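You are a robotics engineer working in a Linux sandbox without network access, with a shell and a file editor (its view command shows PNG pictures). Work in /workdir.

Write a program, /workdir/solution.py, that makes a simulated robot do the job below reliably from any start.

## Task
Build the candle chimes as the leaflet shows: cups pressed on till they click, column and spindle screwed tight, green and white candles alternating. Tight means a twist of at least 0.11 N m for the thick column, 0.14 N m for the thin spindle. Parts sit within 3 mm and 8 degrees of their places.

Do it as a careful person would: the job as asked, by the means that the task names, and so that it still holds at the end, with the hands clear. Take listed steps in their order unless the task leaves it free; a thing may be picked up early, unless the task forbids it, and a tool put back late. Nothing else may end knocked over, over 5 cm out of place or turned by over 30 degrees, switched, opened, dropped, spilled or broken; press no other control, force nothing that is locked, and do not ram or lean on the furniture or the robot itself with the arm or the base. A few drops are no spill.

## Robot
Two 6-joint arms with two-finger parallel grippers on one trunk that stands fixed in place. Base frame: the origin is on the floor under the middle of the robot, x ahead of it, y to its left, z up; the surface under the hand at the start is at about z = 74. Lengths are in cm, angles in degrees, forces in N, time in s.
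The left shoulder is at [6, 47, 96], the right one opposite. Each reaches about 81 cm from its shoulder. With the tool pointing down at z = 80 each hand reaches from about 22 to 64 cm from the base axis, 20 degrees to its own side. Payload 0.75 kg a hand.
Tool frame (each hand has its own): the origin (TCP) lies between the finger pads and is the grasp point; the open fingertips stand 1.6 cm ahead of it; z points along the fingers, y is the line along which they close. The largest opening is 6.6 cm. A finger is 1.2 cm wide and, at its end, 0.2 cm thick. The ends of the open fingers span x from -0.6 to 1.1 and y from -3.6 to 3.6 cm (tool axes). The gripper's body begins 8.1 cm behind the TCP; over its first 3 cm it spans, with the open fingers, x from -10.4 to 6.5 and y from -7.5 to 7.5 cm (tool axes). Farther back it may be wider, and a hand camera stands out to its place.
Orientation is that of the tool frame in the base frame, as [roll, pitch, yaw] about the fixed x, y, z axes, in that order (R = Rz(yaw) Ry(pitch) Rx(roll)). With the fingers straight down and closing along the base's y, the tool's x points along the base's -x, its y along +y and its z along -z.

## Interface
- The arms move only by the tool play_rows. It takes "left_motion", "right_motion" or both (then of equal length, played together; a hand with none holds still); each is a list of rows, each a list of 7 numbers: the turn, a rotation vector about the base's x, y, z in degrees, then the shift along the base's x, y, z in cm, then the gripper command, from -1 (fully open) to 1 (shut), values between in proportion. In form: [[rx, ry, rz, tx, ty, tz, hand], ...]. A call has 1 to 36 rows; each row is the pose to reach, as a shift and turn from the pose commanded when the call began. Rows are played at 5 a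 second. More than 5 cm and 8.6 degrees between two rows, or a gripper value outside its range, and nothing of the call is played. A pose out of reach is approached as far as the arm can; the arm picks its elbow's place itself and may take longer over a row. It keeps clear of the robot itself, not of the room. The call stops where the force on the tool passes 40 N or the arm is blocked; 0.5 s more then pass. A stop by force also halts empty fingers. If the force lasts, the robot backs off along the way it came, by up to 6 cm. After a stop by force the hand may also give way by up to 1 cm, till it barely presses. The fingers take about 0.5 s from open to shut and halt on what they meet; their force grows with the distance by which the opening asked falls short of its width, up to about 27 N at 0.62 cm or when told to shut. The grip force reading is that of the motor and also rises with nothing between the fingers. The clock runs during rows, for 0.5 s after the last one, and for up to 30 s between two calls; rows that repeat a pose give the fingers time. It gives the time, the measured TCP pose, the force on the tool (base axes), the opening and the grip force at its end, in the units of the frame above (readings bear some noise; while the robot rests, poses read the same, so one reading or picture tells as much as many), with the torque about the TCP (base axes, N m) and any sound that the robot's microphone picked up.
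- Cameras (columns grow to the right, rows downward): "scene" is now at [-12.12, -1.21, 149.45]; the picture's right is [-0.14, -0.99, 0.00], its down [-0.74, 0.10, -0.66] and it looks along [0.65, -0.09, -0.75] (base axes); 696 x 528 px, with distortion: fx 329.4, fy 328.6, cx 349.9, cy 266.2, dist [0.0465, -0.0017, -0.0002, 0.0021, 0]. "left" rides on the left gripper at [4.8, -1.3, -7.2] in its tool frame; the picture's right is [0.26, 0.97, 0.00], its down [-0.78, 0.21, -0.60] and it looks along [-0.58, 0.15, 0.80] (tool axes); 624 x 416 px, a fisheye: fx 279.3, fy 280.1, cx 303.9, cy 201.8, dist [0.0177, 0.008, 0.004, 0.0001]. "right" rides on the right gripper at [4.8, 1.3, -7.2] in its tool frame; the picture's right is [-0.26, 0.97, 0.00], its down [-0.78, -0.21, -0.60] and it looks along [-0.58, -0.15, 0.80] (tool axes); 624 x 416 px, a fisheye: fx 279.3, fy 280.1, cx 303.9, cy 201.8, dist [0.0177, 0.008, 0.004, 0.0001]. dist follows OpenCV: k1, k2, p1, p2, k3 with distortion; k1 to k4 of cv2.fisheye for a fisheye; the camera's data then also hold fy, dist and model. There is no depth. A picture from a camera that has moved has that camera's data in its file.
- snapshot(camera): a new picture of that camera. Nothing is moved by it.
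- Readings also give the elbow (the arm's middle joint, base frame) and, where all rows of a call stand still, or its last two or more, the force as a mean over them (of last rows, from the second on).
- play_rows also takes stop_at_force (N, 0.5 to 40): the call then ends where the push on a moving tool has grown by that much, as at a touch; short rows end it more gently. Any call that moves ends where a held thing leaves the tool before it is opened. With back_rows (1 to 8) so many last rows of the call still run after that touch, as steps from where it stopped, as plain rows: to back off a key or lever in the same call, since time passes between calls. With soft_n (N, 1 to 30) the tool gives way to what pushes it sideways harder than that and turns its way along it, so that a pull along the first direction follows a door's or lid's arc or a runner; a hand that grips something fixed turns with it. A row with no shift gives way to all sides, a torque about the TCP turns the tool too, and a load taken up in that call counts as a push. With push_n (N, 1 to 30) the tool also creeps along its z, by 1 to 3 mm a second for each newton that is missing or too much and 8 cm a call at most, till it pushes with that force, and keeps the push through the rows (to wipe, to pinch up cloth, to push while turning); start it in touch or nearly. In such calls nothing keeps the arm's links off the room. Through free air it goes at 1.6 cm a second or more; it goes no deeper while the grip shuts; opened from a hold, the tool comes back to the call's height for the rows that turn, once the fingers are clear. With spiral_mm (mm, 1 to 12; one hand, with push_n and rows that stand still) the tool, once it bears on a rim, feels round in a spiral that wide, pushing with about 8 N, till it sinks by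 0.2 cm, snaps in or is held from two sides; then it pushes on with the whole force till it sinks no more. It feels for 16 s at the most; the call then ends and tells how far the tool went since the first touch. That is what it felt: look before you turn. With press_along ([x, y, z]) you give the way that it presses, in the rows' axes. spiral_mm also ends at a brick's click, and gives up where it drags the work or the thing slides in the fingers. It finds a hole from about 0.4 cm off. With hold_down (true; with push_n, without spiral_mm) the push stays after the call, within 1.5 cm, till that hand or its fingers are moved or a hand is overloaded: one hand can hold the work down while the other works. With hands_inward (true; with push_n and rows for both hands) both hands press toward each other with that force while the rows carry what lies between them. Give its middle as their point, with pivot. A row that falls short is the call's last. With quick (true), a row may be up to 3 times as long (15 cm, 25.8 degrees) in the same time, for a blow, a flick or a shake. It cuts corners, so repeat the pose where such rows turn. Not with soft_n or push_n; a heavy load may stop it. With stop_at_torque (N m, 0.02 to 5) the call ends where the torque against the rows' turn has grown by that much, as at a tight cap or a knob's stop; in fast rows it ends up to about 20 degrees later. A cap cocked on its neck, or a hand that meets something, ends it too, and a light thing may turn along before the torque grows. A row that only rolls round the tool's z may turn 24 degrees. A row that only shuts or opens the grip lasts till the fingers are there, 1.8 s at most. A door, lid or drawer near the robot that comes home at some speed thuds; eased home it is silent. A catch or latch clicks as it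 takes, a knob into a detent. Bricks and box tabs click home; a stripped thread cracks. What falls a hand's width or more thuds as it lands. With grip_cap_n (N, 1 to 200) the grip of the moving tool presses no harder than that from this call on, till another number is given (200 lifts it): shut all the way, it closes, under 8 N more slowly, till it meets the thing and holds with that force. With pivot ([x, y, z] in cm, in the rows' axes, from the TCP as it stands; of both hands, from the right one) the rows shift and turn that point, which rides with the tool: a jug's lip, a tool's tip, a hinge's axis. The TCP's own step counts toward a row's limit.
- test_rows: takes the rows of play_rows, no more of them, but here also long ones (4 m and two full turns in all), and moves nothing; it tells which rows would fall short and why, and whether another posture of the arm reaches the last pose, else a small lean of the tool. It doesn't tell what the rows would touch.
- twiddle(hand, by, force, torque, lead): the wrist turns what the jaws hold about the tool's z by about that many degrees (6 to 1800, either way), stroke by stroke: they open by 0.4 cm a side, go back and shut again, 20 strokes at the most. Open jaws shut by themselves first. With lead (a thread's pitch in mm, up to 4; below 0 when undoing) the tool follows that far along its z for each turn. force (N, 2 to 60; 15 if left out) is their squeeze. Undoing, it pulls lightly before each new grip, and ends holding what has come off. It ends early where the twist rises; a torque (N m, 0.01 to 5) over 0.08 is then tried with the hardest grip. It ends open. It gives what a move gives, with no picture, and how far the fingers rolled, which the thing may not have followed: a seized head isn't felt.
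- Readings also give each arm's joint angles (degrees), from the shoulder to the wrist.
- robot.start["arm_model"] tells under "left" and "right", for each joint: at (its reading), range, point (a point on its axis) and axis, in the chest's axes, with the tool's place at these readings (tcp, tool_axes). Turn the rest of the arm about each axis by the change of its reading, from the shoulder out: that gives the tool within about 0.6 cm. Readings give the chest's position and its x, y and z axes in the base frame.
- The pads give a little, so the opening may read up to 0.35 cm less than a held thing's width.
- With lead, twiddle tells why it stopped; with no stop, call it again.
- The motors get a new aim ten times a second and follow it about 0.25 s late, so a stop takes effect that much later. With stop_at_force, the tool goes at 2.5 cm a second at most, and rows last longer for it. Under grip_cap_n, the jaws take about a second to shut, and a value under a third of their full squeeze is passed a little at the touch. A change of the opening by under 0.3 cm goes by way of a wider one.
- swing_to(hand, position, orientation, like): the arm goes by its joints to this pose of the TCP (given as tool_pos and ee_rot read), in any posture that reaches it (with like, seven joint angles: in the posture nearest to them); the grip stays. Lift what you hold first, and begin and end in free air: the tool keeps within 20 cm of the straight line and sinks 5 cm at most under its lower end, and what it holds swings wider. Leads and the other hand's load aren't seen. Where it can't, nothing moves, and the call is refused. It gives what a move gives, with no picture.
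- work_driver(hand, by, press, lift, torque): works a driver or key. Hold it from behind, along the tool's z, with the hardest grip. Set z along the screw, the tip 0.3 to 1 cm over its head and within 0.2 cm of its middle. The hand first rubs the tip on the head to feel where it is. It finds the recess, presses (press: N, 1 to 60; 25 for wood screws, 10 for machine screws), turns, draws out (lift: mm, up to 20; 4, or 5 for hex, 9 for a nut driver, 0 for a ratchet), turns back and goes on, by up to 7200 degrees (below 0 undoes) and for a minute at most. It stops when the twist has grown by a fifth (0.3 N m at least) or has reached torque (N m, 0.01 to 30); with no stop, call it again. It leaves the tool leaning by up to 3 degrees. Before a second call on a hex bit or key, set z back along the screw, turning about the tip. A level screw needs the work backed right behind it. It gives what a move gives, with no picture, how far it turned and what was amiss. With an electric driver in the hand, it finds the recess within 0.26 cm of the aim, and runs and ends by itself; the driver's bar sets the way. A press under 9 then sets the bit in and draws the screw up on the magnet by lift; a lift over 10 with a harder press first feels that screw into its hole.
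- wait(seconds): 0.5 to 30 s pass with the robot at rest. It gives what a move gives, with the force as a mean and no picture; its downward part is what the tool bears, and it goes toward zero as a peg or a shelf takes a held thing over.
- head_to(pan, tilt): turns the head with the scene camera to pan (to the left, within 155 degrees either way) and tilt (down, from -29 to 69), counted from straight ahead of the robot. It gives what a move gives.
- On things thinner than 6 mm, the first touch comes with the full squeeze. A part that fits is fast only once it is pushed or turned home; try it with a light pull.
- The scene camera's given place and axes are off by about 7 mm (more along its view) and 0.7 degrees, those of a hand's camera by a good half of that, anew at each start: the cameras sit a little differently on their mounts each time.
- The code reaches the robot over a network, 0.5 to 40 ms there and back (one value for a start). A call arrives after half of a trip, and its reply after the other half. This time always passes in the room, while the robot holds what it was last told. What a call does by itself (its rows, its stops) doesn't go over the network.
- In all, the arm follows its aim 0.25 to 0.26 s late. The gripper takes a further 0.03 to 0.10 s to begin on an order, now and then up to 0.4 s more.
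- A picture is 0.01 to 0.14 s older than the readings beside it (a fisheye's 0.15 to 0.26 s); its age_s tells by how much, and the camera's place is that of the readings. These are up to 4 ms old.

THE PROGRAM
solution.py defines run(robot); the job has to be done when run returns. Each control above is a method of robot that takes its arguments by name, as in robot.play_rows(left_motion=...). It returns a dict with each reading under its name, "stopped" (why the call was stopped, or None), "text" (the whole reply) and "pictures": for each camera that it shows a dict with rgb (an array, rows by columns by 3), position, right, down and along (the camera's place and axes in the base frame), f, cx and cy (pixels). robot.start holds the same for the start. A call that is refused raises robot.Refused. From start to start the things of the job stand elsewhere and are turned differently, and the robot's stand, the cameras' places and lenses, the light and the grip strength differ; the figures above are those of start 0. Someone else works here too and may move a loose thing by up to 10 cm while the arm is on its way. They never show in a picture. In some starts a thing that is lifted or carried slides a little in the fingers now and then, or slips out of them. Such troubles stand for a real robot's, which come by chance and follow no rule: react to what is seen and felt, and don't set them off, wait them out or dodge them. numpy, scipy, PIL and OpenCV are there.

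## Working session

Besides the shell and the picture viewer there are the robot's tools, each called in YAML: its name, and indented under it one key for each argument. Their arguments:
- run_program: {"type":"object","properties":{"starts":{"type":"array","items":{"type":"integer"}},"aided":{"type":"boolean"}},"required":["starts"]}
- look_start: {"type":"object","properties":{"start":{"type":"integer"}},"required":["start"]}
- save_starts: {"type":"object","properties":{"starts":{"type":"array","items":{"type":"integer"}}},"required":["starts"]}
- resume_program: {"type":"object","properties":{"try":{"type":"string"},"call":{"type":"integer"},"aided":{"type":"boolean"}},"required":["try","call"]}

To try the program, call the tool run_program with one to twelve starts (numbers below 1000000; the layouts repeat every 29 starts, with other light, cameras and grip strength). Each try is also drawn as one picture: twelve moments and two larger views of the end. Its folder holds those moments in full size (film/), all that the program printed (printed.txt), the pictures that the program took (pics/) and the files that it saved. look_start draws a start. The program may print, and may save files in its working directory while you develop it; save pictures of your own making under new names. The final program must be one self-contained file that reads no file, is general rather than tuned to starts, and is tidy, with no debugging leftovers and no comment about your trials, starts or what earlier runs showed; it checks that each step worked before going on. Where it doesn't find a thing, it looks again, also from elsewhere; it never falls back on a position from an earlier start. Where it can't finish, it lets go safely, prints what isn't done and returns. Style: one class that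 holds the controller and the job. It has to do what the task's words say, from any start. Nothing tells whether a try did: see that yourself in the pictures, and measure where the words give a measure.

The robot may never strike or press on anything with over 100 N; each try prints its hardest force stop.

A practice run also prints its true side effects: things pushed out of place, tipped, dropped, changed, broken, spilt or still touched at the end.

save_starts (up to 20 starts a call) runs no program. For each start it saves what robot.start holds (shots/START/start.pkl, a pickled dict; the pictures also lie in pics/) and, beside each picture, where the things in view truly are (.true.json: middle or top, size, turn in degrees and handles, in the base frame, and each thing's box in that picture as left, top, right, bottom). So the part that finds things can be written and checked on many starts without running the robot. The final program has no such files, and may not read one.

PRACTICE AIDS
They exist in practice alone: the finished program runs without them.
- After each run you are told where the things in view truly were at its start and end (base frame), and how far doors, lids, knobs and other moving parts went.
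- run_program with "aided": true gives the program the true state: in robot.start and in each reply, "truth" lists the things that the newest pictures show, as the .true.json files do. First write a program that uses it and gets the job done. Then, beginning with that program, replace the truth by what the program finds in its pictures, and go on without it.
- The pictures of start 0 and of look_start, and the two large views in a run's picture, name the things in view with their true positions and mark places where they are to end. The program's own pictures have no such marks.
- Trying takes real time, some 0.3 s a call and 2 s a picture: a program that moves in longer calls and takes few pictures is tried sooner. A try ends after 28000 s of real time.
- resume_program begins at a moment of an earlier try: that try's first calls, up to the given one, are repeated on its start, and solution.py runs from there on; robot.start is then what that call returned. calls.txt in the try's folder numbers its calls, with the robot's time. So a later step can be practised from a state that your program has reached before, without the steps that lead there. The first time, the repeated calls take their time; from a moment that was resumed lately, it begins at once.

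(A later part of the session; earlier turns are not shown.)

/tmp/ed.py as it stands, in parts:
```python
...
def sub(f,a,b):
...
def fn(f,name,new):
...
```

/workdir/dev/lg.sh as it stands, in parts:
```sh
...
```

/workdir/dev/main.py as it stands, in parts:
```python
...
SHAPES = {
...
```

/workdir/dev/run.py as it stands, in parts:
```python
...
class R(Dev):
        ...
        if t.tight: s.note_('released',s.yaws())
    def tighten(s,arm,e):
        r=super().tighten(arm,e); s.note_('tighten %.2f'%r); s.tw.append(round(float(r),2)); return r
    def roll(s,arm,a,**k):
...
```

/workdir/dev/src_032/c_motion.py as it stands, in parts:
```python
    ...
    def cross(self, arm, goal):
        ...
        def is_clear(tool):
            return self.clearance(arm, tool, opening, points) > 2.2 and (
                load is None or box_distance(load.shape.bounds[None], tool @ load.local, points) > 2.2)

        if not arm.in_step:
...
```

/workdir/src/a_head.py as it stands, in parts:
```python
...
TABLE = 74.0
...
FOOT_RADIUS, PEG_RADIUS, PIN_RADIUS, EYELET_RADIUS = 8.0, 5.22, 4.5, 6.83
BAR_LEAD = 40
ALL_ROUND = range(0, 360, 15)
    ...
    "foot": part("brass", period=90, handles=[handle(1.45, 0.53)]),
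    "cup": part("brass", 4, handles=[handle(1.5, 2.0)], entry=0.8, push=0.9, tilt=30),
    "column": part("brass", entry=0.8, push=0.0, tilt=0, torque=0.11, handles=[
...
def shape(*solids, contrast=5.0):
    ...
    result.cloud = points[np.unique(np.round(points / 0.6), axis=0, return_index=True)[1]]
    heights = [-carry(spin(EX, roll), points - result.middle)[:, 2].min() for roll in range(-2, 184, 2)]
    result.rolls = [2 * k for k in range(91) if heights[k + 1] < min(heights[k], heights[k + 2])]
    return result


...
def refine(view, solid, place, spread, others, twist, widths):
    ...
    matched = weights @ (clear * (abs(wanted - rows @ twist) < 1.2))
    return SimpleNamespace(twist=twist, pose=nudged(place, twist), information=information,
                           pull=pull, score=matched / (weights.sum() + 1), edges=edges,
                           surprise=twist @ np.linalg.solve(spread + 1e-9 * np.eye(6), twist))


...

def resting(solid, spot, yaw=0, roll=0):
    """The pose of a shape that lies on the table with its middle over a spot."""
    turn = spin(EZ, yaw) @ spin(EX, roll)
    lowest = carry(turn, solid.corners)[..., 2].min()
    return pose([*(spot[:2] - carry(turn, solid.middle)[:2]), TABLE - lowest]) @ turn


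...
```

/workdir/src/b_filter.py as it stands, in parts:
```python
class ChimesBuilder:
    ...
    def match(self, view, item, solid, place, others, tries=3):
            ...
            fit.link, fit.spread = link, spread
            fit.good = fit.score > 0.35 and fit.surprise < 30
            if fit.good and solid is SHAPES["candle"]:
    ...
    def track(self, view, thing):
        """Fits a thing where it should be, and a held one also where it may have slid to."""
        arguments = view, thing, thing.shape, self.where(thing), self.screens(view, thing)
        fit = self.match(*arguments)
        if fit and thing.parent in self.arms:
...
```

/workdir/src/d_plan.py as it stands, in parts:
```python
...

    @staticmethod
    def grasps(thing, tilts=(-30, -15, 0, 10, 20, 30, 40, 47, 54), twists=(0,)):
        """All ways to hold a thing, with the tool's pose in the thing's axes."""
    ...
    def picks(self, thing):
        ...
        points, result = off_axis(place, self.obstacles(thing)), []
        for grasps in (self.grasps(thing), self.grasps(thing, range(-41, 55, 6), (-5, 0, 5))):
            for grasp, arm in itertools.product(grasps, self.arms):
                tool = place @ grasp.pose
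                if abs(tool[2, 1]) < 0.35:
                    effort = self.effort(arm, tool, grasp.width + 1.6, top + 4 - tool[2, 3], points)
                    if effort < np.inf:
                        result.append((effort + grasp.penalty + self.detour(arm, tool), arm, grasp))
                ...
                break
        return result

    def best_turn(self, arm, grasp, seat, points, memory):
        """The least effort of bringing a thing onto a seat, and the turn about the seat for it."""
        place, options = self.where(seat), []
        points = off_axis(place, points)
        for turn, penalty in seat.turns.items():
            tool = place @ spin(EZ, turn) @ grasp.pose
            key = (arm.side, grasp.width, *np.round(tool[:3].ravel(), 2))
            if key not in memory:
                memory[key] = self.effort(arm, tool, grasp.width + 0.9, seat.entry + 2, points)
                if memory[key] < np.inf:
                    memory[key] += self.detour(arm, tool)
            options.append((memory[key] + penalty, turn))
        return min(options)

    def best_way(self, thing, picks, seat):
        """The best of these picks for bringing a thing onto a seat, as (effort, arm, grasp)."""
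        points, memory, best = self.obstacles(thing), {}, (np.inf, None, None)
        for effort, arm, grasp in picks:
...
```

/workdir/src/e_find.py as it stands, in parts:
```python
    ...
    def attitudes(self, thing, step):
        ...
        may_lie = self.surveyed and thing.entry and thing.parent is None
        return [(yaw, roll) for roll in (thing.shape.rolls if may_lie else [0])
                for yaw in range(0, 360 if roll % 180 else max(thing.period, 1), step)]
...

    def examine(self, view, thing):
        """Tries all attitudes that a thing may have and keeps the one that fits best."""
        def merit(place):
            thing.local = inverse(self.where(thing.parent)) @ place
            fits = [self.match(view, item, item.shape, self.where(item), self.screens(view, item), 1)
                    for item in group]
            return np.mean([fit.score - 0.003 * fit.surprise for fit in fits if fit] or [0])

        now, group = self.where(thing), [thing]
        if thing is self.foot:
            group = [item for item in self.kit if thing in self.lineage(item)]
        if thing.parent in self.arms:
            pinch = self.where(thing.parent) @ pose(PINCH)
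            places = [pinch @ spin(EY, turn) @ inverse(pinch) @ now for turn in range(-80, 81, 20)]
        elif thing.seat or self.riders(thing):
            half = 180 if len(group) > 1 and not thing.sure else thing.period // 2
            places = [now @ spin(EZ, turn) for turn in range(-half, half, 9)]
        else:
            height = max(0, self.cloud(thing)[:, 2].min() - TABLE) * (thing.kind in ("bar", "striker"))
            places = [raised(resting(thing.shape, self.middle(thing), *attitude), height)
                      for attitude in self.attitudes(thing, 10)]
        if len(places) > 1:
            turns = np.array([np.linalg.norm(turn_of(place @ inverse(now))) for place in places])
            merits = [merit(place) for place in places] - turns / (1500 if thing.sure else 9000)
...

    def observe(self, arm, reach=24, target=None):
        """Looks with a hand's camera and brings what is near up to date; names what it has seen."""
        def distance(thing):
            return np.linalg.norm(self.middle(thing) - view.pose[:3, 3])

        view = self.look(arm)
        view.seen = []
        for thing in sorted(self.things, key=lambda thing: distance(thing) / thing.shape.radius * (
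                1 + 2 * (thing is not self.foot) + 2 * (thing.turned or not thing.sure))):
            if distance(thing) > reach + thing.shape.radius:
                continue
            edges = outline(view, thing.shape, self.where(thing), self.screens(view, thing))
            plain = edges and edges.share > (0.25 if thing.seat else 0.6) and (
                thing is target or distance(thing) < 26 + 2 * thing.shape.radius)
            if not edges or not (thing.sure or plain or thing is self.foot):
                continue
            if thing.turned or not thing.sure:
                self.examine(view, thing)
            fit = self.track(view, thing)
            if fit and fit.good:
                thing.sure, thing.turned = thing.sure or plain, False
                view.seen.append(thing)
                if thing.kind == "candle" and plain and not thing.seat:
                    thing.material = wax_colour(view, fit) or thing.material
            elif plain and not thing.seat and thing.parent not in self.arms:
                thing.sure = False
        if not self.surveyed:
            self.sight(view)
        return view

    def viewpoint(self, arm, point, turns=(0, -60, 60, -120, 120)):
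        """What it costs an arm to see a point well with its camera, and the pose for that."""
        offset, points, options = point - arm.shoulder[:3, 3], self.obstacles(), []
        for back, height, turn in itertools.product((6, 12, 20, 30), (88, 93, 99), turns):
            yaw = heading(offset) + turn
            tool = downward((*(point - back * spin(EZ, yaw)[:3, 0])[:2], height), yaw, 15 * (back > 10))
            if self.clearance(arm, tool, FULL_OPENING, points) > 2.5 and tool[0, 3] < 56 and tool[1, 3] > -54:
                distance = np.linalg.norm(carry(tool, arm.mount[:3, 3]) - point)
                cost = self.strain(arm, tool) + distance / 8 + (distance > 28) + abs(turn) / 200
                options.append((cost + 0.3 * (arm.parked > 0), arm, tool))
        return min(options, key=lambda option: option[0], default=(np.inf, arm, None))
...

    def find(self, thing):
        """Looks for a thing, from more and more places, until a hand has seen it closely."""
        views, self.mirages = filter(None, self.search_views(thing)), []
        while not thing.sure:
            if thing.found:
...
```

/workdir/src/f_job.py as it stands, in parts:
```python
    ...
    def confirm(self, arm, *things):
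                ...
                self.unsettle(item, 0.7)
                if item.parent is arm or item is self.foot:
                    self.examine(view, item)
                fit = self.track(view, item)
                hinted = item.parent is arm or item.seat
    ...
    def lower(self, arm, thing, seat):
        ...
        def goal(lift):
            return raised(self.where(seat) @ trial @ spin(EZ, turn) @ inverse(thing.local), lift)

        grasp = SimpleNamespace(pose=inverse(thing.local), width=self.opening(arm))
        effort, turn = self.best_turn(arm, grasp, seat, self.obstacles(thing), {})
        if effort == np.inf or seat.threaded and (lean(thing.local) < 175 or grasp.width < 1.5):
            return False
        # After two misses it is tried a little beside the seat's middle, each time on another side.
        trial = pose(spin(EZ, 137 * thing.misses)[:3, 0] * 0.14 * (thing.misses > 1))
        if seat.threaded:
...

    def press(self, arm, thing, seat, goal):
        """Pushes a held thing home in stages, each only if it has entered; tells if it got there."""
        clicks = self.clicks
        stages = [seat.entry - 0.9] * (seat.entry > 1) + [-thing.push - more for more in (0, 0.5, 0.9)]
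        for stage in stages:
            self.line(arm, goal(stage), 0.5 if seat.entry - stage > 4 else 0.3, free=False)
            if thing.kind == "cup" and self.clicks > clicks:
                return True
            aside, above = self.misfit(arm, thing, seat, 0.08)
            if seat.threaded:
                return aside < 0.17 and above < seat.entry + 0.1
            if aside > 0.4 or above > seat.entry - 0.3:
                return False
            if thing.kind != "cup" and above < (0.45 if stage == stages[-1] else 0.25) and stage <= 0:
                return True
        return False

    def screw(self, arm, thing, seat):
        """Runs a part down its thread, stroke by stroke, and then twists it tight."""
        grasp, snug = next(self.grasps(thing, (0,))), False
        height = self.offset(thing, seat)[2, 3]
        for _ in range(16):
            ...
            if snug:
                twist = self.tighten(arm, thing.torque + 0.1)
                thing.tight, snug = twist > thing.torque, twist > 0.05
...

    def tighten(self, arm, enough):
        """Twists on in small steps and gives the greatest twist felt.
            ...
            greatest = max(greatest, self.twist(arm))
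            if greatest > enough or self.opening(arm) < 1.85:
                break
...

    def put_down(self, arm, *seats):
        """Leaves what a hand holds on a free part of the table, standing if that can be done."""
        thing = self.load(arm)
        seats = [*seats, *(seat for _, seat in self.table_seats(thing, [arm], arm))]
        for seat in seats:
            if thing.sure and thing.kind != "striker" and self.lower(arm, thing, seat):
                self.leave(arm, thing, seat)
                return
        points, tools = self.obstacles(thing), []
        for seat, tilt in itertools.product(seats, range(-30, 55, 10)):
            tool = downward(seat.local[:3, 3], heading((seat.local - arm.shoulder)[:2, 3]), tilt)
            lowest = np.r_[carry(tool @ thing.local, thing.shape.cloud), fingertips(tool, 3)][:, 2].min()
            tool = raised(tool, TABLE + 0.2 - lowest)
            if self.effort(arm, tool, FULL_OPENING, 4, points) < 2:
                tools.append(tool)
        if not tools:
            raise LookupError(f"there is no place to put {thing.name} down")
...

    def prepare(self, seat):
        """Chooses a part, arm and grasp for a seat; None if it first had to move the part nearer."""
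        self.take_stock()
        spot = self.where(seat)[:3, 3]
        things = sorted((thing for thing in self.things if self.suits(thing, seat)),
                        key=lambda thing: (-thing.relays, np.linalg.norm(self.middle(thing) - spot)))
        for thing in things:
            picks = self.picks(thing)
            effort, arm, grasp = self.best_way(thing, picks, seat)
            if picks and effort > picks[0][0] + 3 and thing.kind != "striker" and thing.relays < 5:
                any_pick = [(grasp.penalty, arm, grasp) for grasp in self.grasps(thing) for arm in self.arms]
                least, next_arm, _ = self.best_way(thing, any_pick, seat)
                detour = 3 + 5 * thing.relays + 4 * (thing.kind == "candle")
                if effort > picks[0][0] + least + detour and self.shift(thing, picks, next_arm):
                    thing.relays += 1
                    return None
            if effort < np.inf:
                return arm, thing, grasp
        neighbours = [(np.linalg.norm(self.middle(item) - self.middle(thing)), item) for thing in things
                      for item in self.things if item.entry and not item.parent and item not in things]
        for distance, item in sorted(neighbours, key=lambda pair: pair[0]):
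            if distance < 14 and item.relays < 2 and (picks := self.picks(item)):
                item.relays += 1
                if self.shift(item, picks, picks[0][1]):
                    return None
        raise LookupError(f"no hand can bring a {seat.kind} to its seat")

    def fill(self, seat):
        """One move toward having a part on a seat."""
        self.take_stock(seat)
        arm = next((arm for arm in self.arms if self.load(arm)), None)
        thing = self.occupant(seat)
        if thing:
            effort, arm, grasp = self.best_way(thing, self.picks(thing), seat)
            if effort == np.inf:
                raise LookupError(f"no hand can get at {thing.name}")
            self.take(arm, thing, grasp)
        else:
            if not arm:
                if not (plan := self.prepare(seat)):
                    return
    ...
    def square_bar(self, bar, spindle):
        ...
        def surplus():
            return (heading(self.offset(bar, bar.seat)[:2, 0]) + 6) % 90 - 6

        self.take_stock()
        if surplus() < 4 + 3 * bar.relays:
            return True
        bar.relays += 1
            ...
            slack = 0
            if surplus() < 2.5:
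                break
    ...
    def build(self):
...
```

View /workdir/m.png

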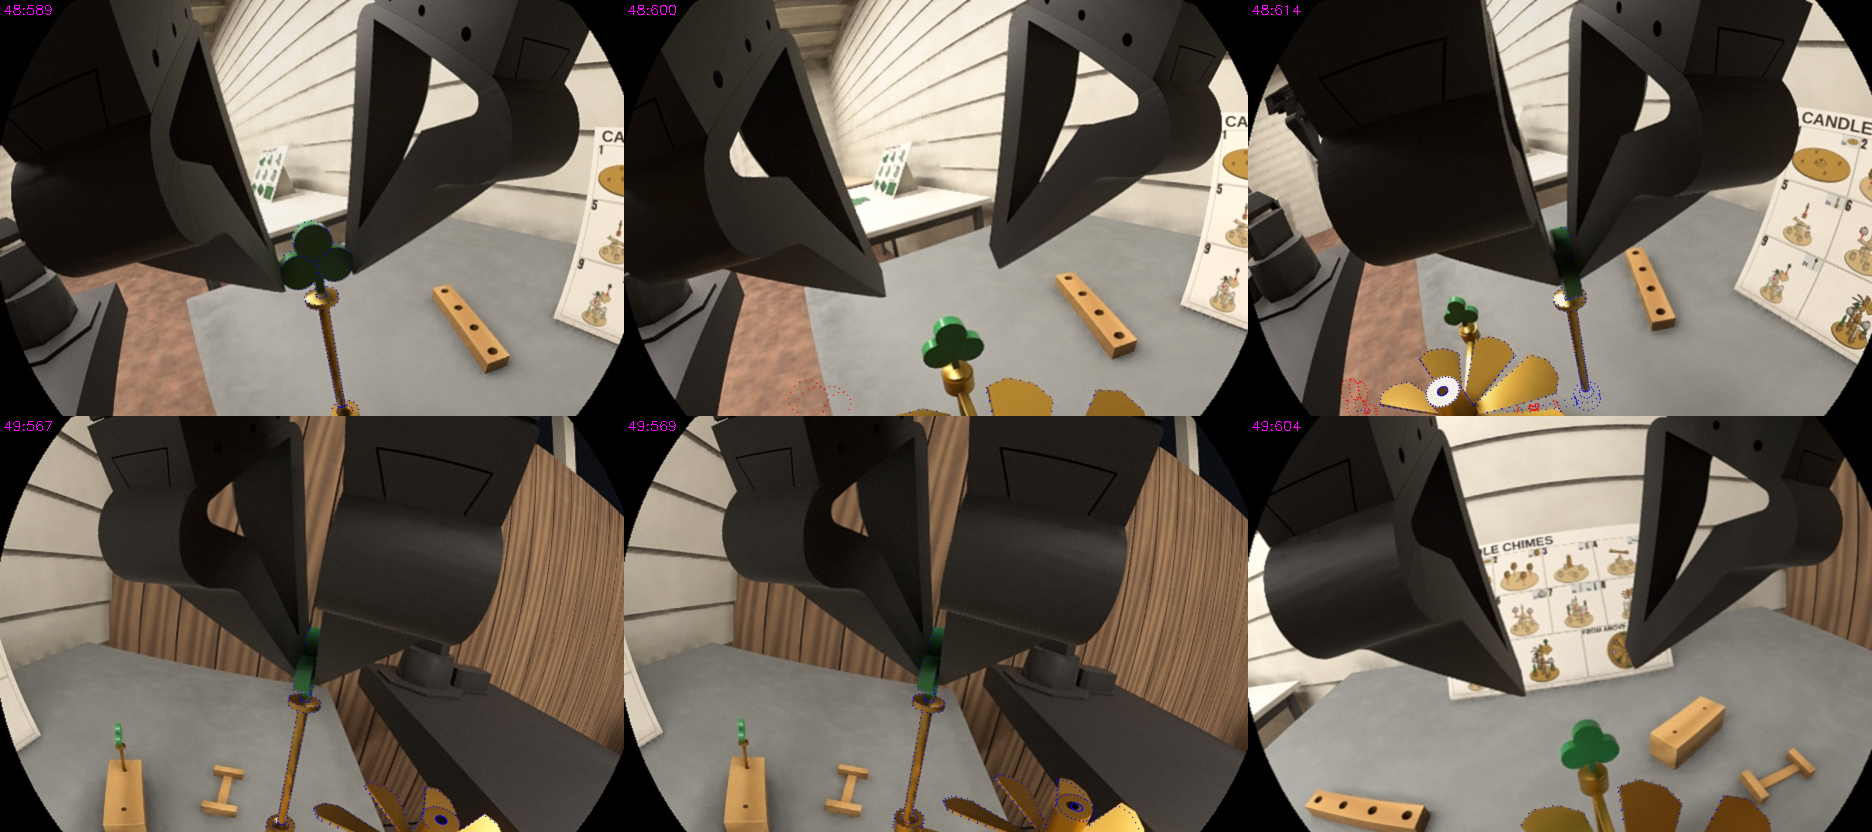

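```bash
cd /workdir; export OMP_NUM_THREADS=1; python3 - <<'E'
import sys; sys.path.insert(0,'dev')
from main import *
for k,s in SHAPES.items(): print(k,len(s.points),len(s.slices),s.rolls,s.middle.round(1))
E
for s in 34 35 54; do sh dev/lg.sh 037_start$s 0 900 'SAY' 120; done; grep -hE -A4 "## take .* cup . tilt (20|30|49|-35|-15)" <(grep -hE "##" runs/037*/log.txt) | grep -E "take |lower|SAY" | sed -E 's/ +/ /g' | cut -c1-60 | paste - - - | cut -c1-170; cat dev/ed.py; cat dev/off.py
```

```text
foot 2880 9 [0, 180] [0.  0.  1.1]
cup 928 4 [0, 66, 104, 180] [0.  0.  1.4]
column 1888 9 [0, 90, 180] [0.  0.  3.8]
bar 840 3 [0, 118, 180] [0.  0.  0.9]
spindle 1859 6 [0, 94] [0.  0.  4.3]
bell 1088 6 [0, 136, 180] [0.  0.  1.3]
candle 1120 2 [0, 90, 180] [0.  0.  3.1]
wheel 2544 20 [0, 180] [ 0.  -0.   1.7]
striker 1200 6 [0, 86, 180] [0.  0.  4.5]
rack 416 1 [0, 90, 180] [0.  0.  0.9]
block 280 1 [0, 90, 180] [0.  0.  1.7]
rest 336 3 [0, 90, 180] [0.  0.  0.6]
plate 172 1 [0, 90, 180] [ 8.3  0.  78.6]
finger 787 6 [0, 86] [ 0.5  1.3 -3.3]
thumb 787 6 [0, 112] [ 0.5 -1.3 -3.3]
606 ## SAY The chimes are built.
70 ## SAY Trying again: cup 1 is not where it was.
113 ## SAY Trying again: cup 2 has turned in the fingers.
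602 ## SAY Trying again: striker 1 has not gone onto its seat.
622 ## SAY The chimes are built.
91 ## SAY Trying again: the fingers have missed cup 4.
131 ## SAY Trying again: cup 3 has not gone onto its seat.
557 ## SAY Trying again: wheel 1 has not gone onto its seat.
621 ## SAY The chimes are built.
103 ## take left cup 3 tilt 30 w 2.0 [ 40.06 59.41 53.38 -10	111 ## lower cup 3 on foot 1 t=225	116 ## lowered True [ 0.11 -0.15 -0.1 ] F [-10.9, 17.4, 15.8
143 ## take right cup 2 tilt 49 w 2.0 [35.66 66.67 47.01 11.	153 ## lower cup 2 on [ 29.7 -10. ] t=294	156 ## lowered True [ 0.09 -0.02 0.12] F [-10.2, -9.8, 9.8] 
160 ## take right cup 2 tilt 20 w 2.0 [ 53.14 44.84 79.31 9.	168 ## lower cup 2 on foot 1 t=318	175 ## lowered True [ 0.13 0.14 -0.14] F [-1.7, -2.8, 12.2] 
142 ## take right cup 3 tilt 30 w 2.0 [33.49 59.17 53.67 -1.	156 ## lower cup 3 on foot 1 t=299	164 ## lowered True [ 0.14 0.15 -0.06] F [-10.1, -19.8, 13.4
110 ## take right cup 3 tilt 30 w 2.0 [ 42.49 63.34 44.86 -1	120 ## lower cup 3 on foot 1 t=257	134 ## SAY Trying again: cup 3 has not gone onto its seat.
45 ## take right cup 3 tilt 30 w 2.0 [46.76 61.52 48.57 -4.6	55 ## lower cup 3 on foot 1 t=139	62 ## lowered True [ 0.09 -0.03 0.04] F [-13.8, -21.5, 16.3]
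98 ## take left cup 2 tilt -35 w 2.0 [ 37.92 67.55 39.27 -24	111 ## lower cup 2 on [40.95 24. ] t=227	113 ## SAY Trying again: cup 2 has turned in the fingers.
127 ## take right cup 4 tilt 20 w 2.0 [ 17.66 31.66 106.42 1	136 ## lower cup 4 on foot 1 t=275	142 ## lowered True [0.01 0.07 0.02] F [-4.5, -7.9, 12.7] [ 
119 ## take left cup 1 tilt -15 w 2.0 [ 14.43 50.43 67.44 -1	128 ## lower cup 1 on foot 1 t=247	133 ## lowered True [ 0.25 -0.19 -0.05] F [-3.5, 6.6, 11.6] 
83 ## take left cup 2 tilt -15 w 2.0 [ 27.88 49.39 69.59 -15	92 ## lower cup 2 on foot 1 t=192	100 ## lowered True [ 0.01 -0.04 0.01] F [-9.7, 20.7, 18.1] 
105 ## take left cup 1 tilt -15 w 2.0 [ 20.73 50.55 67.2 -14	113 ## lower cup 1 on foot 1 t=224	118 ## lowered True [ 0.12 -0.11 -0.12] F [0.2, 1.0, 17.6] [
123 ## take left cup 4 tilt -15 w 2.0 [ 5.17 49.83 68.88 -9.	131 ## lower cup 4 on foot 1 t=252	137 ## lowered True [ 0. -0.01 0.04] F [-12.6, 22.2, 17.3] [
83 ## take left cup 4 tilt 30 w 2.0 [ 32.11 54.36 63.44 11.2	91 ## SAY Trying again: the fingers have missed cup 4.	95 ## take left cup 4 tilt 30 w 2.0 [ 32.2 54.2 63.78 
103 ## lower cup 4 on foot 1 t=229	110 ## lowered True [-0.02 -0.14 0.04] F [-11.9, 15.3, 14.2]	161 ## take left cup 2 tilt -15 w 2.0 [ 8.26 50.18 68.19 -15
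169 ## lower cup 2 on foot 1 t=328	174 ## lowered True [-0.01 -0.03 0.02] F [-7.0, 8.5, 20.2] [	
import re,sys
def sub(f,a,b):
    p='/workdir/src/'+f; s=open(p).read()
    assert s.count(a)==1,(f,s.count(a),a[:60]); open(p,'w').write(s.replace(a,b))
def fn(f,name,new):
    """replace a method/function by name"""
    p='/workdir/src/'+f; s=open(p).read()
    m=re.search(r'^( *)(@\w+\n *)?def '+name+r'\(.*?(?=^\1(?:def |@|# ----)|^\S|\Z)',s[:],re.S|re.M)
    i=re.search(r'^( *)(@\w+\n *)?def '+name+r'\(',s,re.M); ind=i.group(1)
    rest=s[i.end():]; e=re.search(r'\n\n+(?='+ind+r'(def |@|# ----)|\S)',rest)
    end=i.end()+(e.start() if e else len(rest.rstrip('\n')))
    open(p,'w').write(s[:i.start()]+new.strip('\n')+s[end:])
"""offline: load per-picture state"""
import sys,pickle,glob; sys.path.insert(0,'/workdir/dev')
from main import *
from mont import mont,crop
np.set_printoptions(precision=2,suppress=True,linewidth=200)
def load(path,cls=ChimesBuilder):
    st,pic,arm,truth=pickle.load(open(path,'rb'))
    s=cls.__new__(cls); s.__dict__.update(pickle.loads(st)); s.covariance=np.float64(s.covariance)
    for t in s.kit: t.shape=SHAPES[t.kind]; vars(t).update({k:v for k,v in vars(PARTS[t.kind]).items() if k!='material'})
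    pic['rgb']=cv2.imdecode(pic['rgb'],1); a=next((a for a in s.arms if a.name==arm),None)
    return s,s.view_of(pic,a),truth
def ck(run,n,cls=ChimesBuilder):
    s=cls.__new__(cls); s.__dict__.update(pickle.load(open(f'/workdir/runs/{run}/ck_{n}.pkl','rb')))
    for t in s.kit: t.shape=SHAPES[t.kind]; vars(t).update({k:v for k,v in vars(PARTS[t.kind]).items() if k!='material'})
    return s
def get(s,name): return next(t for t in s.kit if t.name.startswith(name))
```

```bash
cd /workdir; cp -r src dev/src_037; cat > /tmp/e1.py <<'E'
import sys; sys.path.insert(0,'/workdir/dev')
from ed import *
A,B,C,D,E,F='a_head.py b_filter.py c_motion.py d_plan.py e_find.py f_job.py'.split()
sub(A,'BAR_LEAD = 40','BAR_LEAD, TIGHT = 3, 0.24')
sub(A,'entry=0.8, push=0.9, tilt=30','entry=0.8, push=0.9, tilt=20')
sub(A,'''    heights = [-carry(spin(EX, roll), points - result.middle)[:, 2].min() for roll in range(-2, 184, 2)]
    result.rolls = [2 * k for k in range(91) if heights[k + 1] < min(heights[k], heights[k + 2])]
    return result
''','''    return result


def placed(solid, place):
    """A shape moved to a pose, as a solid that can be joined to others."""
    turn = place[:3, :3].T
    normals = solid.slices[..., :3] @ turn
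    slices = np.dstack([normals, solid.slices[..., 3] + normals @ place[:3, 3]])
    return dict(points=carry(place, solid.points), corners=carry(place, solid.corners),
                along=solid.along @ turn, face_a=solid.face_a @ turn, face_b=solid.face_b @ turn,
                slices=np.float32(slices))


def stable_rolls(solid):
    """The angles about its x axis at which a shape can rest on the table."""
    heights = [-carry(spin(EX, roll), solid.points - solid.middle)[:, 2].min()
               for roll in range(-2, 184, 2)]
    return [2 * k for k in range(91) if heights[k + 1] < min(heights[k], heights[k + 2])]
''')
sub(A,'''    return SimpleNamespace(twist=twist, pose=nudged(place, twist), information=information,
                           pull=pull, score=matched / (weights.sum() + 1), edges=edges,
''','''    return SimpleNamespace(twist=twist, pose=nudged(place, twist), information=information,
                           pull=pull, score=matched / (weights.sum() + 1), weight=weights.sum(),
                           edges=edges, moved=abs(rows @ twist).mean(),
''')
fn(B,'screens','''
    def screens(self, view, *but):
        """Everything that may hide something in a view."""
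        solids = [(thing.shape, self.where(thing)) for thing in self.things if thing not in but]
        return solids + (self.fingers(view.arm, 0.11) if view.arm else [])

    def with_riders(self, view, thing):
        """A thing's shape together with the parts on it that show how it is turned, and what hides it."""
        riders = [item for item in self.riders(thing) if item.seat and thing.period]
        solids = [placed(item.shape, item.local) for item in riders]
        solid = shape(placed(thing.shape, np.eye(4)), *solids) if riders else thing.shape
        return solid, self.screens(view, thing, *riders)
''')
sub(B,'fit.good = fit.score > 0.35 and fit.surprise < 30','''far_fetched = fit.moved > 3 and fit.edges.share < 0.3
            fit.good = fit.score > 0.35 + 0.17 * far_fetched and fit.surprise < 30''')
sub(B,'''        arguments = view, thing, thing.shape, self.where(thing), self.screens(view, thing)
''','''        solid, others = self.with_riders(view, thing)
        arguments = view, thing, solid, self.where(thing), others
''')
sub(C,'''            return self.clearance(arm, tool, opening, points) > 2.2 and (
                load is None or box_distance(load.shape.bounds[None], tool @ load.local, points) > 2.2)
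''','''            if load and (box_distance(load.shape.bounds[None], tool @ load.local, points) < 2.2
                         or lowest_point(load.shape, tool @ load.local) < TABLE + 0.9):
                return False
            return (self.clearance(arm, tool, opening, points) > 2.2
                    and carry(tool, BODY_CORNERS)[:, 2].min() > TABLE + 1.8)
''')
sub(A,'''    turn = spin(EZ, yaw) @ spin(EX, roll)
    lowest = carry(turn, solid.corners)[..., 2].min()
    return pose([*(spot[:2] - carry(turn, solid.middle)[:2]), TABLE - lowest]) @ turn
''','''    turn = spin(EZ, yaw) @ spin(EX, roll)
    x, y = spot[:2] - carry(turn, solid.middle)[:2]
    return pose((x, y, TABLE - lowest_point(solid, turn))) @ turn
''')
sub(A,'def resting(','''def lowest_point(solid, place):
    return carry(place, solid.corners)[..., 2].min()


def resting(''')
sub(E,'(thing.shape.rolls if may_lie else [0])','(stable_rolls(thing.shape) if may_lie else [0])')
fn(E,'examine','''
    def examine(self, view, thing):
        """Tries all attitudes that a thing may have and keeps the one that explains most edges."""
        now = self.where(thing)
        if thing.parent in self.arms:
            pinch = self.where(thing.parent) @ pose(PINCH)
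            places = [pinch @ spin(EY, turn) @ inverse(pinch) @ now for turn in range(-80, 81, 20)]
        elif thing.parent or self.riders(thing):
            places = [now @ spin(EZ, turn - thing.period / 2) for turn in range(0, thing.period, 9)]
        else:
            height = max(0, lowest_point(thing.shape, now) - TABLE) * (thing.kind == "bar")
            places = [raised(resting(thing.shape, self.middle(thing), *attitude), height)
                      for attitude in self.attitudes(thing, 10)]
        solid, others = self.with_riders(view, thing)
        fits = [(self.match(view, thing, solid, place, others, 1), place) for place in [now, *places]]
        fits = [(fit, place) for fit, place in fits if fit and fit.good]
        most = max((fit.weight for fit, _ in fits), default=0)
        merits = [(fit.score - 0.3) * fit.weight / most - 0.003 * fit.surprise
                  - np.linalg.norm(turn_of(place @ inverse(now))) / fit.edges.share / (
                      2500 if thing.sure or thing.parent else 9000) for fit, place in fits]
        if max(merits, default=0) > 0:
            thing.local = inverse(self.where(thing.parent)) @ fits[np.argmax(merits)][1]
''')
fn(E,'observe','''
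    def observe(self, arm, reach=24, target=None):
        """Looks with a hand's camera and brings what is near up to date; names what it has seen."""
        def distance(thing):
            return np.linalg.norm(self.middle(thing) - view.pose[:3, 3])

        def rank(thing):
            doubt = 1 + 2 * (thing is not self.foot) + 2 * (thing.turned or not thing.sure)
            return doubt * distance(thing) / thing.shape.radius

        view = self.look(arm)
        view.seen = [thing for thing in sorted(self.things, key=rank)
                     if distance(thing) < reach + thing.shape.radius and self.check(
                         view, thing, thing is target or distance(thing) < 26 + 2 * thing.shape.radius)]
        if not self.surveyed:
            self.sight(view)
        return view

    def check(self, view, thing, close):
        """Tells whether a view shows a thing where it should be; a plain view settles any doubt."""
        edges = outline(view, thing.shape, self.where(thing), self.screens(view, thing))
        enough = 0.25 if thing.seat else 0.6
        plain = close and edges is not None and edges.share > enough
        if not edges or not (thing.sure or plain or thing is self.foot):
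            return False
        if thing.turned or not thing.sure:
            self.examine(view, thing)
        fit = self.track(view, thing)
        if not fit or not fit.good:
            if plain and thing.seat and thing.parent.period:
                self.loosen(thing.parent, [0, 0, 1.5, 0, 0, 0])
            elif plain and not thing.seat and thing.parent not in self.arms:
                thing.sure = False
            return False
        if plain and fit.edges.share > enough / 2 and lowest_point(thing.shape, fit.pose) > TABLE - 0.8:
            thing.sure = True
            if thing.kind == "candle" and not thing.seat:
                thing.material = wax_colour(view, fit) or thing.material
        thing.turned = thing.turned and fit.edges.share < 0.25
        return True
''')
sub(E,'''    def find(self, thing):
        """Looks for a thing, from more and more places, until a hand has seen it closely."""
        views, self.mirages = filter(None, self.search_views(thing)), []
''','''    def suppose(self, thing):
        """A part that was lost over a free seat or socket is first looked for in there."""
        sockets = [self.new_seat(holder.holds[0], holder, (x, 0, 0.5))
                   for holder in self.things if holder.holds for x in holder.holds[1]]
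        for seat in self.seats + sockets:
            local = self.offset(thing, seat)
            taken = any(np.linalg.norm(self.offset(item, seat)[:3, 3]) < 1
                        for item in self.things if item.kind == seat.kind)
            if self.suits(thing, seat) and np.linalg.norm(local[:2, 3]) < 1.5 and not taken:
                self.attach(thing, seat.parent, self.where(seat) @ spin(EZ, heading(local[:2, 0])),
                            [2, 2, 8 * (thing.period > 0), 0.1, 0.1, 0.3])
                thing.found, thing.sighted = True, np.zeros(3)
                thing.seat = None if seat.parent.holds or thing.kind == "cup" else seat

    def find(self, thing):
        """Looks for a thing, from more and more places, until a hand has seen it closely."""
        views, self.mirages = filter(None, self.search_views(thing)), []
        if self.surveyed and not thing.found:
            self.suppose(thing)
''')
sub(F,'''                if item.parent is arm or item is self.foot:
                    self.examine(view, item)
''','''                if item.parent is arm or item.period:
                    self.examine(view, item)
''')
sub(F,'''            return raised(self.where(seat) @ trial @ spin(EZ, turn) @ inverse(thing.local), lift)
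''','''            return self.where(seat) @ pose(trial + EZ * lift, EZ * turn) @ inverse(thing.local)
''')
sub(F,'''        if effort == np.inf or seat.threaded and (lean(thing.local) < 175 or grasp.width < 1.5):
''','''        if effort == np.inf or lean(thing.local) < 175 - seat.tilt or seat.threaded and grasp.width < 1.5:
''')
sub(F,'trial = pose(spin(EZ, 137 * thing.misses)[:3, 0] * 0.14 * (thing.misses > 1))','trial = spin(EZ, 137 * thing.misses)[:3, 0] * 0.14 * (thing.misses > 1)')
fn(F,'press','''
    def press(self, arm, thing, seat, goal):
        """Pushes a held thing home in stages, each only if it has entered; tells if it got there."""
        clicks = self.clicks
        stages = [seat.entry - depth for depth in (0.9, 1.8) if seat.entry > 1.3 * depth]
        stages += [-thing.push - more for more in (0, 0.5, 0.9)]
        for count, stage in enumerate(stages):
            self.line(arm, goal(stage), 0.5 if seat.entry - stage > 4 else 0.3, free=False)
            if thing.kind == "cup" and self.clicks > clicks:
                return True
            aside, above = self.misfit(arm, thing, seat, 0.08)
            if seat.threaded:
                return aside < 0.17 and above < seat.entry + 0.1
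            # The wheel gives way under a striker that stands on its rim.
            entered = 0.3 if thing.kind != "striker" else 1.1 if count else 0.4
            if aside > 0.4 or above > seat.entry - entered or lean(self.offset(thing, seat)) > 8:
                return False
            if thing.kind != "cup" and above < (0.45 if stage == stages[-1] else 0.25) and stage <= 0:
                return True
        return False
''')
sub(F,'self.tighten(arm, thing.torque + 0.1)','self.tighten(arm)')
sub(F,'def tighten(self, arm, enough):','def tighten(self, arm):')
sub(F,'greatest > enough or','greatest > TIGHT or')
fn(F,'put_down','''
    def put_down(self, arm, *seats):
        """Leaves what a hand holds on a free part of the table, standing if that can be done."""
        thing = self.load(arm)
        seats = [*seats, *(seat for _, seat in self.table_seats(thing, [arm], arm))]
        for seat in seats:
            if thing.sure and thing.kind != "striker" and self.lower(arm, thing, seat):
                self.leave(arm, thing, seat)
                return
        tool = self.laying_pose(arm, thing, seats)
        self.travel(arm, raised(tool, 4))
        self.line(arm, tool, 0.5, free=False)
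        self.let_go(arm, thing, None, self.where(thing))
        self.lose(thing)
        self.rise(arm, thing.shape.radius + 4)
''')
sub(D,'''    @staticmethod
    def span(''','''    def laying_pose(self, arm, thing, seats):
        """Where to let go of a thing so that it falls upright, or lies with its top toward the arm."""
        points, rolls, options = self.obstacles(thing), stable_rolls(thing.shape), []
        steady = 0.65 * heading((thing.shape.middle[2], thing.shape.bounds[1, 1])) * (thing.kind != "striker")
        for (rank, seat), turn, tilt in itertools.product(enumerate(seats), (0, 180), range(-56, 50, 4)):
            away = unit((seat.local - arm.shoulder)[:2, 3])
            tool = downward(np.zeros(3), heading(away) + turn, tilt)
            place = tool @ thing.local
            lowest = min(lowest_point(thing.shape, place), fingertips(tool, 3)[:, 2].min())
            tool = seat.local @ pose([*-carry(place, thing.shape.middle)[:2], 0.1 - lowest]) @ tool
            roll = min(rolls, key=lambda roll: abs(roll - lean(place)) + 99 * (not roll and lean(place) > steady))
            cost = roll / 20 + abs(roll - lean(place)) / 5 + place[:2, 2] @ away + rank / 4
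            options.append((cost + self.effort(arm, tool, self.opening(arm) + 1.6, 4, points), tool))
        cost, tool = min(options, key=lambda option: option[0], default=(np.inf, None))
        if cost == np.inf:
            raise LookupError(f"there is no place to put {thing.name} down")
        return tool

    @staticmethod
    def span(''')
sub(D,'''        for grasps in (self.grasps(thing), self.grasps(thing, range(-41, 55, 6), (-5, 0, 5))):
''','''        tilts = range(-41, 55, 6) if lean(place) < 30 else range(-112, 113, 4)
        for grasps in (self.grasps(thing), self.grasps(thing, tilts, (-5, 0, 5))):
''')
sub(D,'''                if abs(tool[2, 1]) < 0.35:
                    effort = self.effort(arm, tool, grasp.width + 1.6, top + 4 - tool[2, 3], points)
''','''                if abs(tool[2, 1]) < 0.35 and tool[2, 2] < -0.5:
                    effort = self.effort(arm, tool, grasp.width + 1.6, top + 4 - tool[2, 3], points)
                    effort += 2 * abs(tool[2, 1])
''')
fn(F,'prepare','''
    def prepare(self, seat):
        """Chooses a part, arm and grasp for a seat; None if it first had to move something."""
        self.take_stock()
        spot = self.where(seat)[:3, 3]
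        things = sorted((thing for thing in self.things if self.suits(thing, seat)),
                        key=lambda thing: (-thing.relays, np.linalg.norm(self.middle(thing) - spot)))
        for thing in things:
            picks = self.picks(thing)
            effort, arm, grasp = self.best_way(thing, picks, seat)
            if picks and effort > picks[0][0] + 3 and thing.relays < 7 and self.relay(thing, picks, seat, effort):
                thing.relays += 1
                return None
            if effort < np.inf:
                return arm, thing, grasp
        self.make_room(things)
        return None

    def relay(self, thing, picks, seat, effort):
        """Moves a part to where it can be gripped better, if that beats the direct way's effort."""
        if lean(self.where(thing)) > 30 and (effort == np.inf or thing.kind != "striker"):
            _, arm, grasp = picks[0]
            self.pick(arm, thing, grasp)
            self.put_down(arm)
            return True
        if thing.kind == "striker":
            return False
        any_pick = [(grasp.penalty, arm, grasp) for grasp in self.grasps(thing) for arm in self.arms]
        least, next_arm, _ = self.best_way(thing, any_pick, seat)
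        detour = 3 + 5 * thing.relays + 4 * (thing.kind == "candle")
        return effort > picks[0][0] + least + detour and self.shift(thing, picks, next_arm)

    def make_room(self, things):
        """No hand can bring one of these parts: looks at them anew, or moves a neighbour away."""
        things[0].misses += 1
        if things[0].misses % 3 == 1:
            self.lose(things[0])
            return
        neighbours = [(np.linalg.norm(self.middle(item) - self.middle(thing)), item) for thing in things
                      for item in self.things if item.entry and not item.parent and item not in things]
        for distance, item in sorted(neighbours, key=lambda pair: pair[0]):
            if distance < 14 and item.relays < 2 and (picks := self.picks(item)):
                item.relays += 1
                if self.shift(item, picks, picks[0][1]):
                    return
        raise LookupError(f"no hand can bring {things[0].name} to its seat")
''')
sub(F,'''            return (heading(self.offset(bar, bar.seat)[:2, 0]) + 6) % 90 - 6

        self.take_stock()
        if surplus() < 4 + 3 * bar.relays:
''','''            return (heading(self.offset(bar, bar.seat)[:2, 0]) + 7) % 90 - 7

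        self.take_stock()
        if surplus() < 6 or bar.relays > 5:
''')
sub(F,'if surplus() < 2.5:','if surplus() < 3.5:')
sub(F,'''        # It is laid on short of that, since the spindle draws it along as it comes tight.''','''        # It is laid on a little short of that, since the spindle draws it along as it comes tight.''')
E
python3 /tmp/e1.py && sh dev/build.sh && sed -i 's/def tighten(s,arm,e):/def tighten(s,arm):/; s/super().tighten(arm,e)/super().tighten(arm)/' dev/run.py; grep -n "screens(" src/*.py; cat dev/sym.py; cat dev/symf.sh
```

```text
src/b_filter.py:180:    def screens(self, view, *but):
src/b_filter.py:190:        return solid, self.screens(view, thing, *riders)
src/e_find.py:25:        for solid, place in self.screens(view):
src/e_find.py:117:        edges = outline(view, thing.shape, self.where(thing), self.screens(view, thing))
"""symbolic run of the planner over the layouts"""
from sc import *
from harness import KIND
import time,os
cv2.setNumThreads(1)
class Sym(ChimesBuilder):
    def survey(s): return True
    def find_all(s):
        for t in s.kit: t.sure=True
    def pick(s,arm,t,g):
        e=s.effort(arm,s.where(t)@g.pose,g.width+1.6,5,s.obstacles(t)); s.attach(t,arm,s.where(arm)@inverse(g.pose),np.zeros(6)); s.reading[arm.name+'_opening']=g.width
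        s.o.append(f"{t.kind[:3]}{arm.name[0].upper()}{g.tilt}"+('p' if g.penalty>3 else '')+(f"[{e:.0f}]" if e>1.5 else ''))
    def lower(s,arm,t,seat):
        g=SimpleNamespace(pose=inverse(t.local),width=s.reading[arm.name+'_opening']); e,turn=s.best_turn(arm,g,seat,s.obstacles(t),{})
        if e==np.inf: s.o[-1]+='X'; return False
        s.attach(t,seat.parent,s.where(seat.parent)@seat.local@spin(EZ,turn*(t.period>0)),np.zeros(6)); t.seat=seat if seat.parent else None; s.clicks+=1; arm.aim=s.joints_for(arm,s.where(seat.parent)@seat.local@spin(EZ,turn)@g.pose); arm.parked=0; s.arms[arm.side<0].parked=39
        s.o[-1]+=('' if seat.parent else '>T')+(f"({e:.0f})" if e>1.5 else ''); return True
    def screw(s,a,t,seat): t.tight=True
    def square_bar(s,bar,sp): bar.local=bar.local@spin(EZ,-BAR_LEAD); return True
    def sits_well(s,t): return True
    def leave(s,*a): return True
    def slide(s,arm,g,way): s.foot.local=pose(way)@s.foot.local; s.foot.relays+=1; s.o.append(f"FOOT{arm.name[0].upper()}{g.tilt}>{s.foot.local[:2,3].round()}")
def setup(k):
    f=f'/workdir/dev/cache/{k}.pkl'
    s,v,T=start(k); s.__class__=Sym; s.o=[]
    if not os.path.exists(f):
        s.table=table_top(table_maps(v,1)['bare']); s.sight(v); pickle.dump((s.table,{t.kind:s.where(t) for t in s.things if t.kind in('rest','spindle','foot')}),open(f,'wb'))
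    s.table,D=pickle.load(open(f,'rb')); d=np.r_[T[0]['centre'][:2]-D.pop('foot')[:2,3],0]; s.table=s.table+d[:2]*(s.table[0,0]>25)
    for t in s.kit: t.found=False; t.parent=None
    def put(kind,P,mat=None):
        t=next(t for t in s.kit if t.kind==kind and not t.found and (kind!='candle' or t.material==mat)); t.found=t.sure=True; t.local=P; return t
    for t in T: put(KIND[t['name']],pose([*t['centre'][:2],t['foot_top_z'][0]+(t['tilt']>5)*.7],EZ*t['yaw']),t['name'][:5])
    for kind,P in D.items():
        if any(t.kind==kind and not t.found for t in s.kit): put(kind,pose(d)@P)
    if not next(t for t in s.kit if t.kind=='spindle').found: put('spindle',pose((71.8,-19.6,74) if k==25 else (60,-40,74))); s.o.append('nospindle')
    for kk,n in (('candle','rack'),('striker','block')):
        m=[t for t in s.things if t.kind==kk]; p=m[0].local.copy(); p[:3,3]=np.r_[np.mean([t.local for t in m],0)[:2,3],74]; h=put(n,p)
        for t in m: s.attach(t,h,t.local,np.zeros(6))
    for a in s.arms: a.aim=s.read_joints(a)
    s.surveyed=True; return s
if __name__=='__main__':
  os.makedirs('/workdir/dev/cache',exist_ok=True)
  for k in map(int,sys.argv[1:]):
    s=setup(k%29); t0=time.time(); rng=np.random.default_rng(k)
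    if k>28:
        for a in s.arms: s.errors[a.slots]=rng.normal(0,1,30).clip(-1.7,1.7)*a.deviations*.8
    try: s.build()
    except LookupError as e: s.o.append('FAIL '+str(e))
    print(k,'%.0fs'%(time.time()-t0),' '.join(s.o),flush=True)
python3 -c "
import sys,re
for l in sys.stdin: print(*[w for w in l.split() if not re.fullmatch(r'[a-z]{3}[LR]\d+',w)])"
```

```bash
cd /workdir; export OMP_NUM_THREADS=1; python3 - <<'E'
import sys; sys.path.insert(0,'/workdir/dev')
from ed import *
sub('e_find.py','''        solid, others = self.with_riders(view, thing)
        fits =''','''        if len(places) < 2:
            return
        solid, others = self.with_riders(view, thing)
        fits =''')
E
sh dev/build.sh; cat > dev/re.py <<'E'
E
rm dev/re.py; cat > dev/rp.py <<'E'
"""rp.py run n.. : replay observe on stored pictures"""
from off import *
from harness import KIND
import time
def replay(run,n,kinds=None,pre=None):
    s,v,T=load(f'/workdir/runs/{run}/ov/{n:04d}.pkl'); s.look=lambda a:v; t0=time.time()
    if pre: pre(s)
    s.observe(v.arm,24 if s.surveyed else 38); o=[]
    for t in v.seen:
        c=[x for x in T if KIND.get(x['name'])==t.kind]
        if t.period and c:
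            x=min(c,key=lambda x:np.linalg.norm(s.middle(t)-x['centre'])); o.append((t.kind,round((heading(s.where(t)[:2,0])-x['yaw']+t.period/2)%t.period-t.period/2,1)))
    return s,v,o,time.time()-t0
if __name__=='__main__':
  for a in sys.argv[1:]:
    if '_' in a: run=a
    else: s,v,o,dt=replay(run,int(a)); print(run,a,'%.1fs'%dt,len(v.seen),*['%s %.1f'%x for x in o])
E
python3 dev/rp.py 037_start30 239 335 353 371 400 403 422 427 488 538 037_start48 600 037_start49 571 604 037_start32 593; grep -E "fit .* striker 1" runs/037_start32/log.txt | head -3 | cut -c1-200
```

```text
037_start30 239 0.5s 8 foot 1.4
037_start30 335 1.1s 8 foot 5.1 bar 5.5
037_start30 353 1.1s 8 foot 5.1 bar 5.6
037_start30 371 1.1s 8 foot 6.1 bar 5.5
037_start30 400 2.6s 8 foot 5.9 bar 6.9
037_start30 403 2.5s 7 foot 0.7 bar 1.2
037_start30 422 2.6s 9 foot 1.0 bar 1.5
037_start30 427 2.5s 7 foot -0.0 bar -0.3
037_start30 488 0.7s 11 foot -0.1 bar 0.2
037_start30 538 0.7s 9 foot 0.5 bar -5.7
037_start48 600 2.0s 2 wheel 0.7 striker 0.7
037_start49 571 0.5s 1 striker 0.8
037_start49 604 2.1s 2 wheel -0.3 striker -0.2
037_start32 593 0.2s 2 striker 0.7
7   fit ok  sc 0.44 sur 0.3 vis 0.79 d 32 [ 0.16 -0.08  2.79 -0.02 -0.05 -0.01] striker 1 est [ 58.38 -33.57  79.02] yaw 152.8 lean 0.2 | true [58.9, -32.4, 79.0] -106.0 1
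9   fit ok  sc 0.60 sur 0.2 vis 0.70 d 28 [-0.19  0.19  0.67  0.03 -0.03 -0.  ] striker 1 est [ 58.81 -33.4   79.02] yaw 153.4 lean 0.2 | true [58.9, -32.4, 79.0] -106.0 1
15   fit ok  sc 0.43 sur 0.2 vis 0.80 d 44 [-0.07  0.05  1.08 -0.02  0.06  0.06] striker 1 est [ 58.79 -32.62  79.02] yaw 154.9 lean 0.1 | true [58.9, -32.4, 79.0] -106.0 1
```

```bash
cd /workdir; export OMP_NUM_THREADS=1; cat > dev/fp.py <<'E'
"""false positives: suppose an absent part on a seat"""
from off import *
import collections,random
random.seed(0); R=collections.defaultdict(list)
for run in sys.argv[1:]:
  fs=sorted(glob.glob(f'/workdir/runs/{run}/ov/*.pkl'))
  for f in fs[25::3]:
    s,v,T=load(f)
    if not v.arm or not s.surveyed: continue
    g=lambda k:[t for t in s.kit if t.kind==k and t.seat]
    seats=[s.new_seat('cup',s.foot,carry(spin(EZ,a),[PEG_RADIUS,0,.8])) for a in range(45,360,90)]+[s.new_seat('column',s.foot,EZ*1.7)]
    for c in g('cup'): seats.append(s.new_seat('candle',c,EZ*1.3))
    for c in g('column'): seats+=[s.new_seat('bar',c,EZ*6.2),s.new_seat('spindle',c,EZ*7.4)]
    for c in g('bar'): seats+=[s.new_seat('bell',c,(x,0,.6)) for x in(-4.5,4.5)]
    for c in g('spindle'): seats.append(s.new_seat('wheel',c,EZ*6.4))
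    for c in g('wheel'): seats+=[s.new_seat('striker',c,(x,0,-5.3)) for x in(-6.83,6.83)]
    seats+=[s.new_seat(h.holds[0],h,(x,0,.5)) for h in s.things if h.holds for x in h.holds[1]]
    s.look=lambda a:v; s.observe(v.arm)
    for seat in seats:
        same=[t for t in s.kit if t.kind==seat.kind]
        near=[t for t in same if np.linalg.norm(s.offset(t,seat)[:2,3])<1.5]
        if near:
            t=near[0]
            if t.parent is not seat.parent or t.parent in s.arms: continue
        else:
            t=SimpleNamespace(**vars(same[0])); t.name='ghost'; t.parent=seat.parent; t.local=seat.local; t.seat=None
        cov=s.covariance.copy(); s.forget(t.slots,[2,2,8*(t.period>0),.1,.1,.3])
        e=outline(v,t.shape,s.where(t),s.screens(v,t))
        if e and e.share>.3 and np.linalg.norm(s.middle(t)-v.pose[:3,3])<28:
            fit=s.match(v,t,t.shape,s.where(t),s.screens(v,t))
            if fit: R[seat.kind,seat.parent.kind,bool(near)].append(fit.score*(fit.good or fit.score<.36))
        s.covariance=cov
for k in sorted(R): print(k,len(R[k]),np.percentile(R[k],[5,25,50,75,95]),'good %.2f'%np.mean(np.array(R[k])>.35))
E
time python3 dev/fp.py 037_start34 037_start35 037_start54
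```

```text
('bar', 'column', False) 5 [0.12 0.12 0.12 0.14 0.15] good 0.00
('bar', 'column', True) 25 [0.55 0.61 0.65 0.75 0.79] good 1.00
('bell', 'bar', False) 37 [0.06 0.13 0.17 0.21 0.31] good 0.00
('bell', 'bar', True) 39 [0.4  0.59 0.68 0.76 0.82] good 0.95
('candle', 'cup', False) 160 [0.   0.02 0.1  0.2  0.44] good 0.08
('candle', 'cup', True) 37 [0.46 0.56 0.69 0.77 0.8 ] good 1.00
('candle', 'rack', False) 16 [0.05 0.12 0.18 0.22 0.45] good 0.12
('candle', 'rack', True) 51 [0.21 0.57 0.68 0.75 0.83] good 0.90
('column', 'foot', False) 14 [0.04 0.13 0.16 0.18 0.23] good 0.00
('column', 'foot', True) 38 [0.39 0.45 0.51 0.57 0.64] good 0.95
('cup', 'foot', False) 16 [0.01 0.03 0.06 0.09 0.11] good 0.00
('cup', 'foot', True) 239 [0.3  0.46 0.57 0.69 0.83] good 0.91
('spindle', 'column', False) 10 [0.14 0.16 0.22 0.24 0.3 ] good 0.00
('spindle', 'column', True) 34 [0.5  0.58 0.62 0.7  0.74] good 1.00
('striker', 'block', False) 2 [0.05 0.08 0.1  0.13 0.16] good 0.00
('striker', 'block', True) 11 [0.55 0.65 0.68 0.72 0.77] good 1.00
('striker', 'wheel', False) 3 [0.13 0.14 0.15 0.18 0.21] good 0.00
('striker', 'wheel', True) 11 [0.38 0.57 0.61 0.63 0.71] good 0.91
('wheel', 'spindle', False) 31 [0.07 0.09 0.14 0.19 0.24] good 0.00
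('wheel', 'spindle', True) 11 [0.69 0.75 0.76 0.78 0.82] good 1.00
real	2m36.477s
user	2m31.351s
sys	0m3.947s
```

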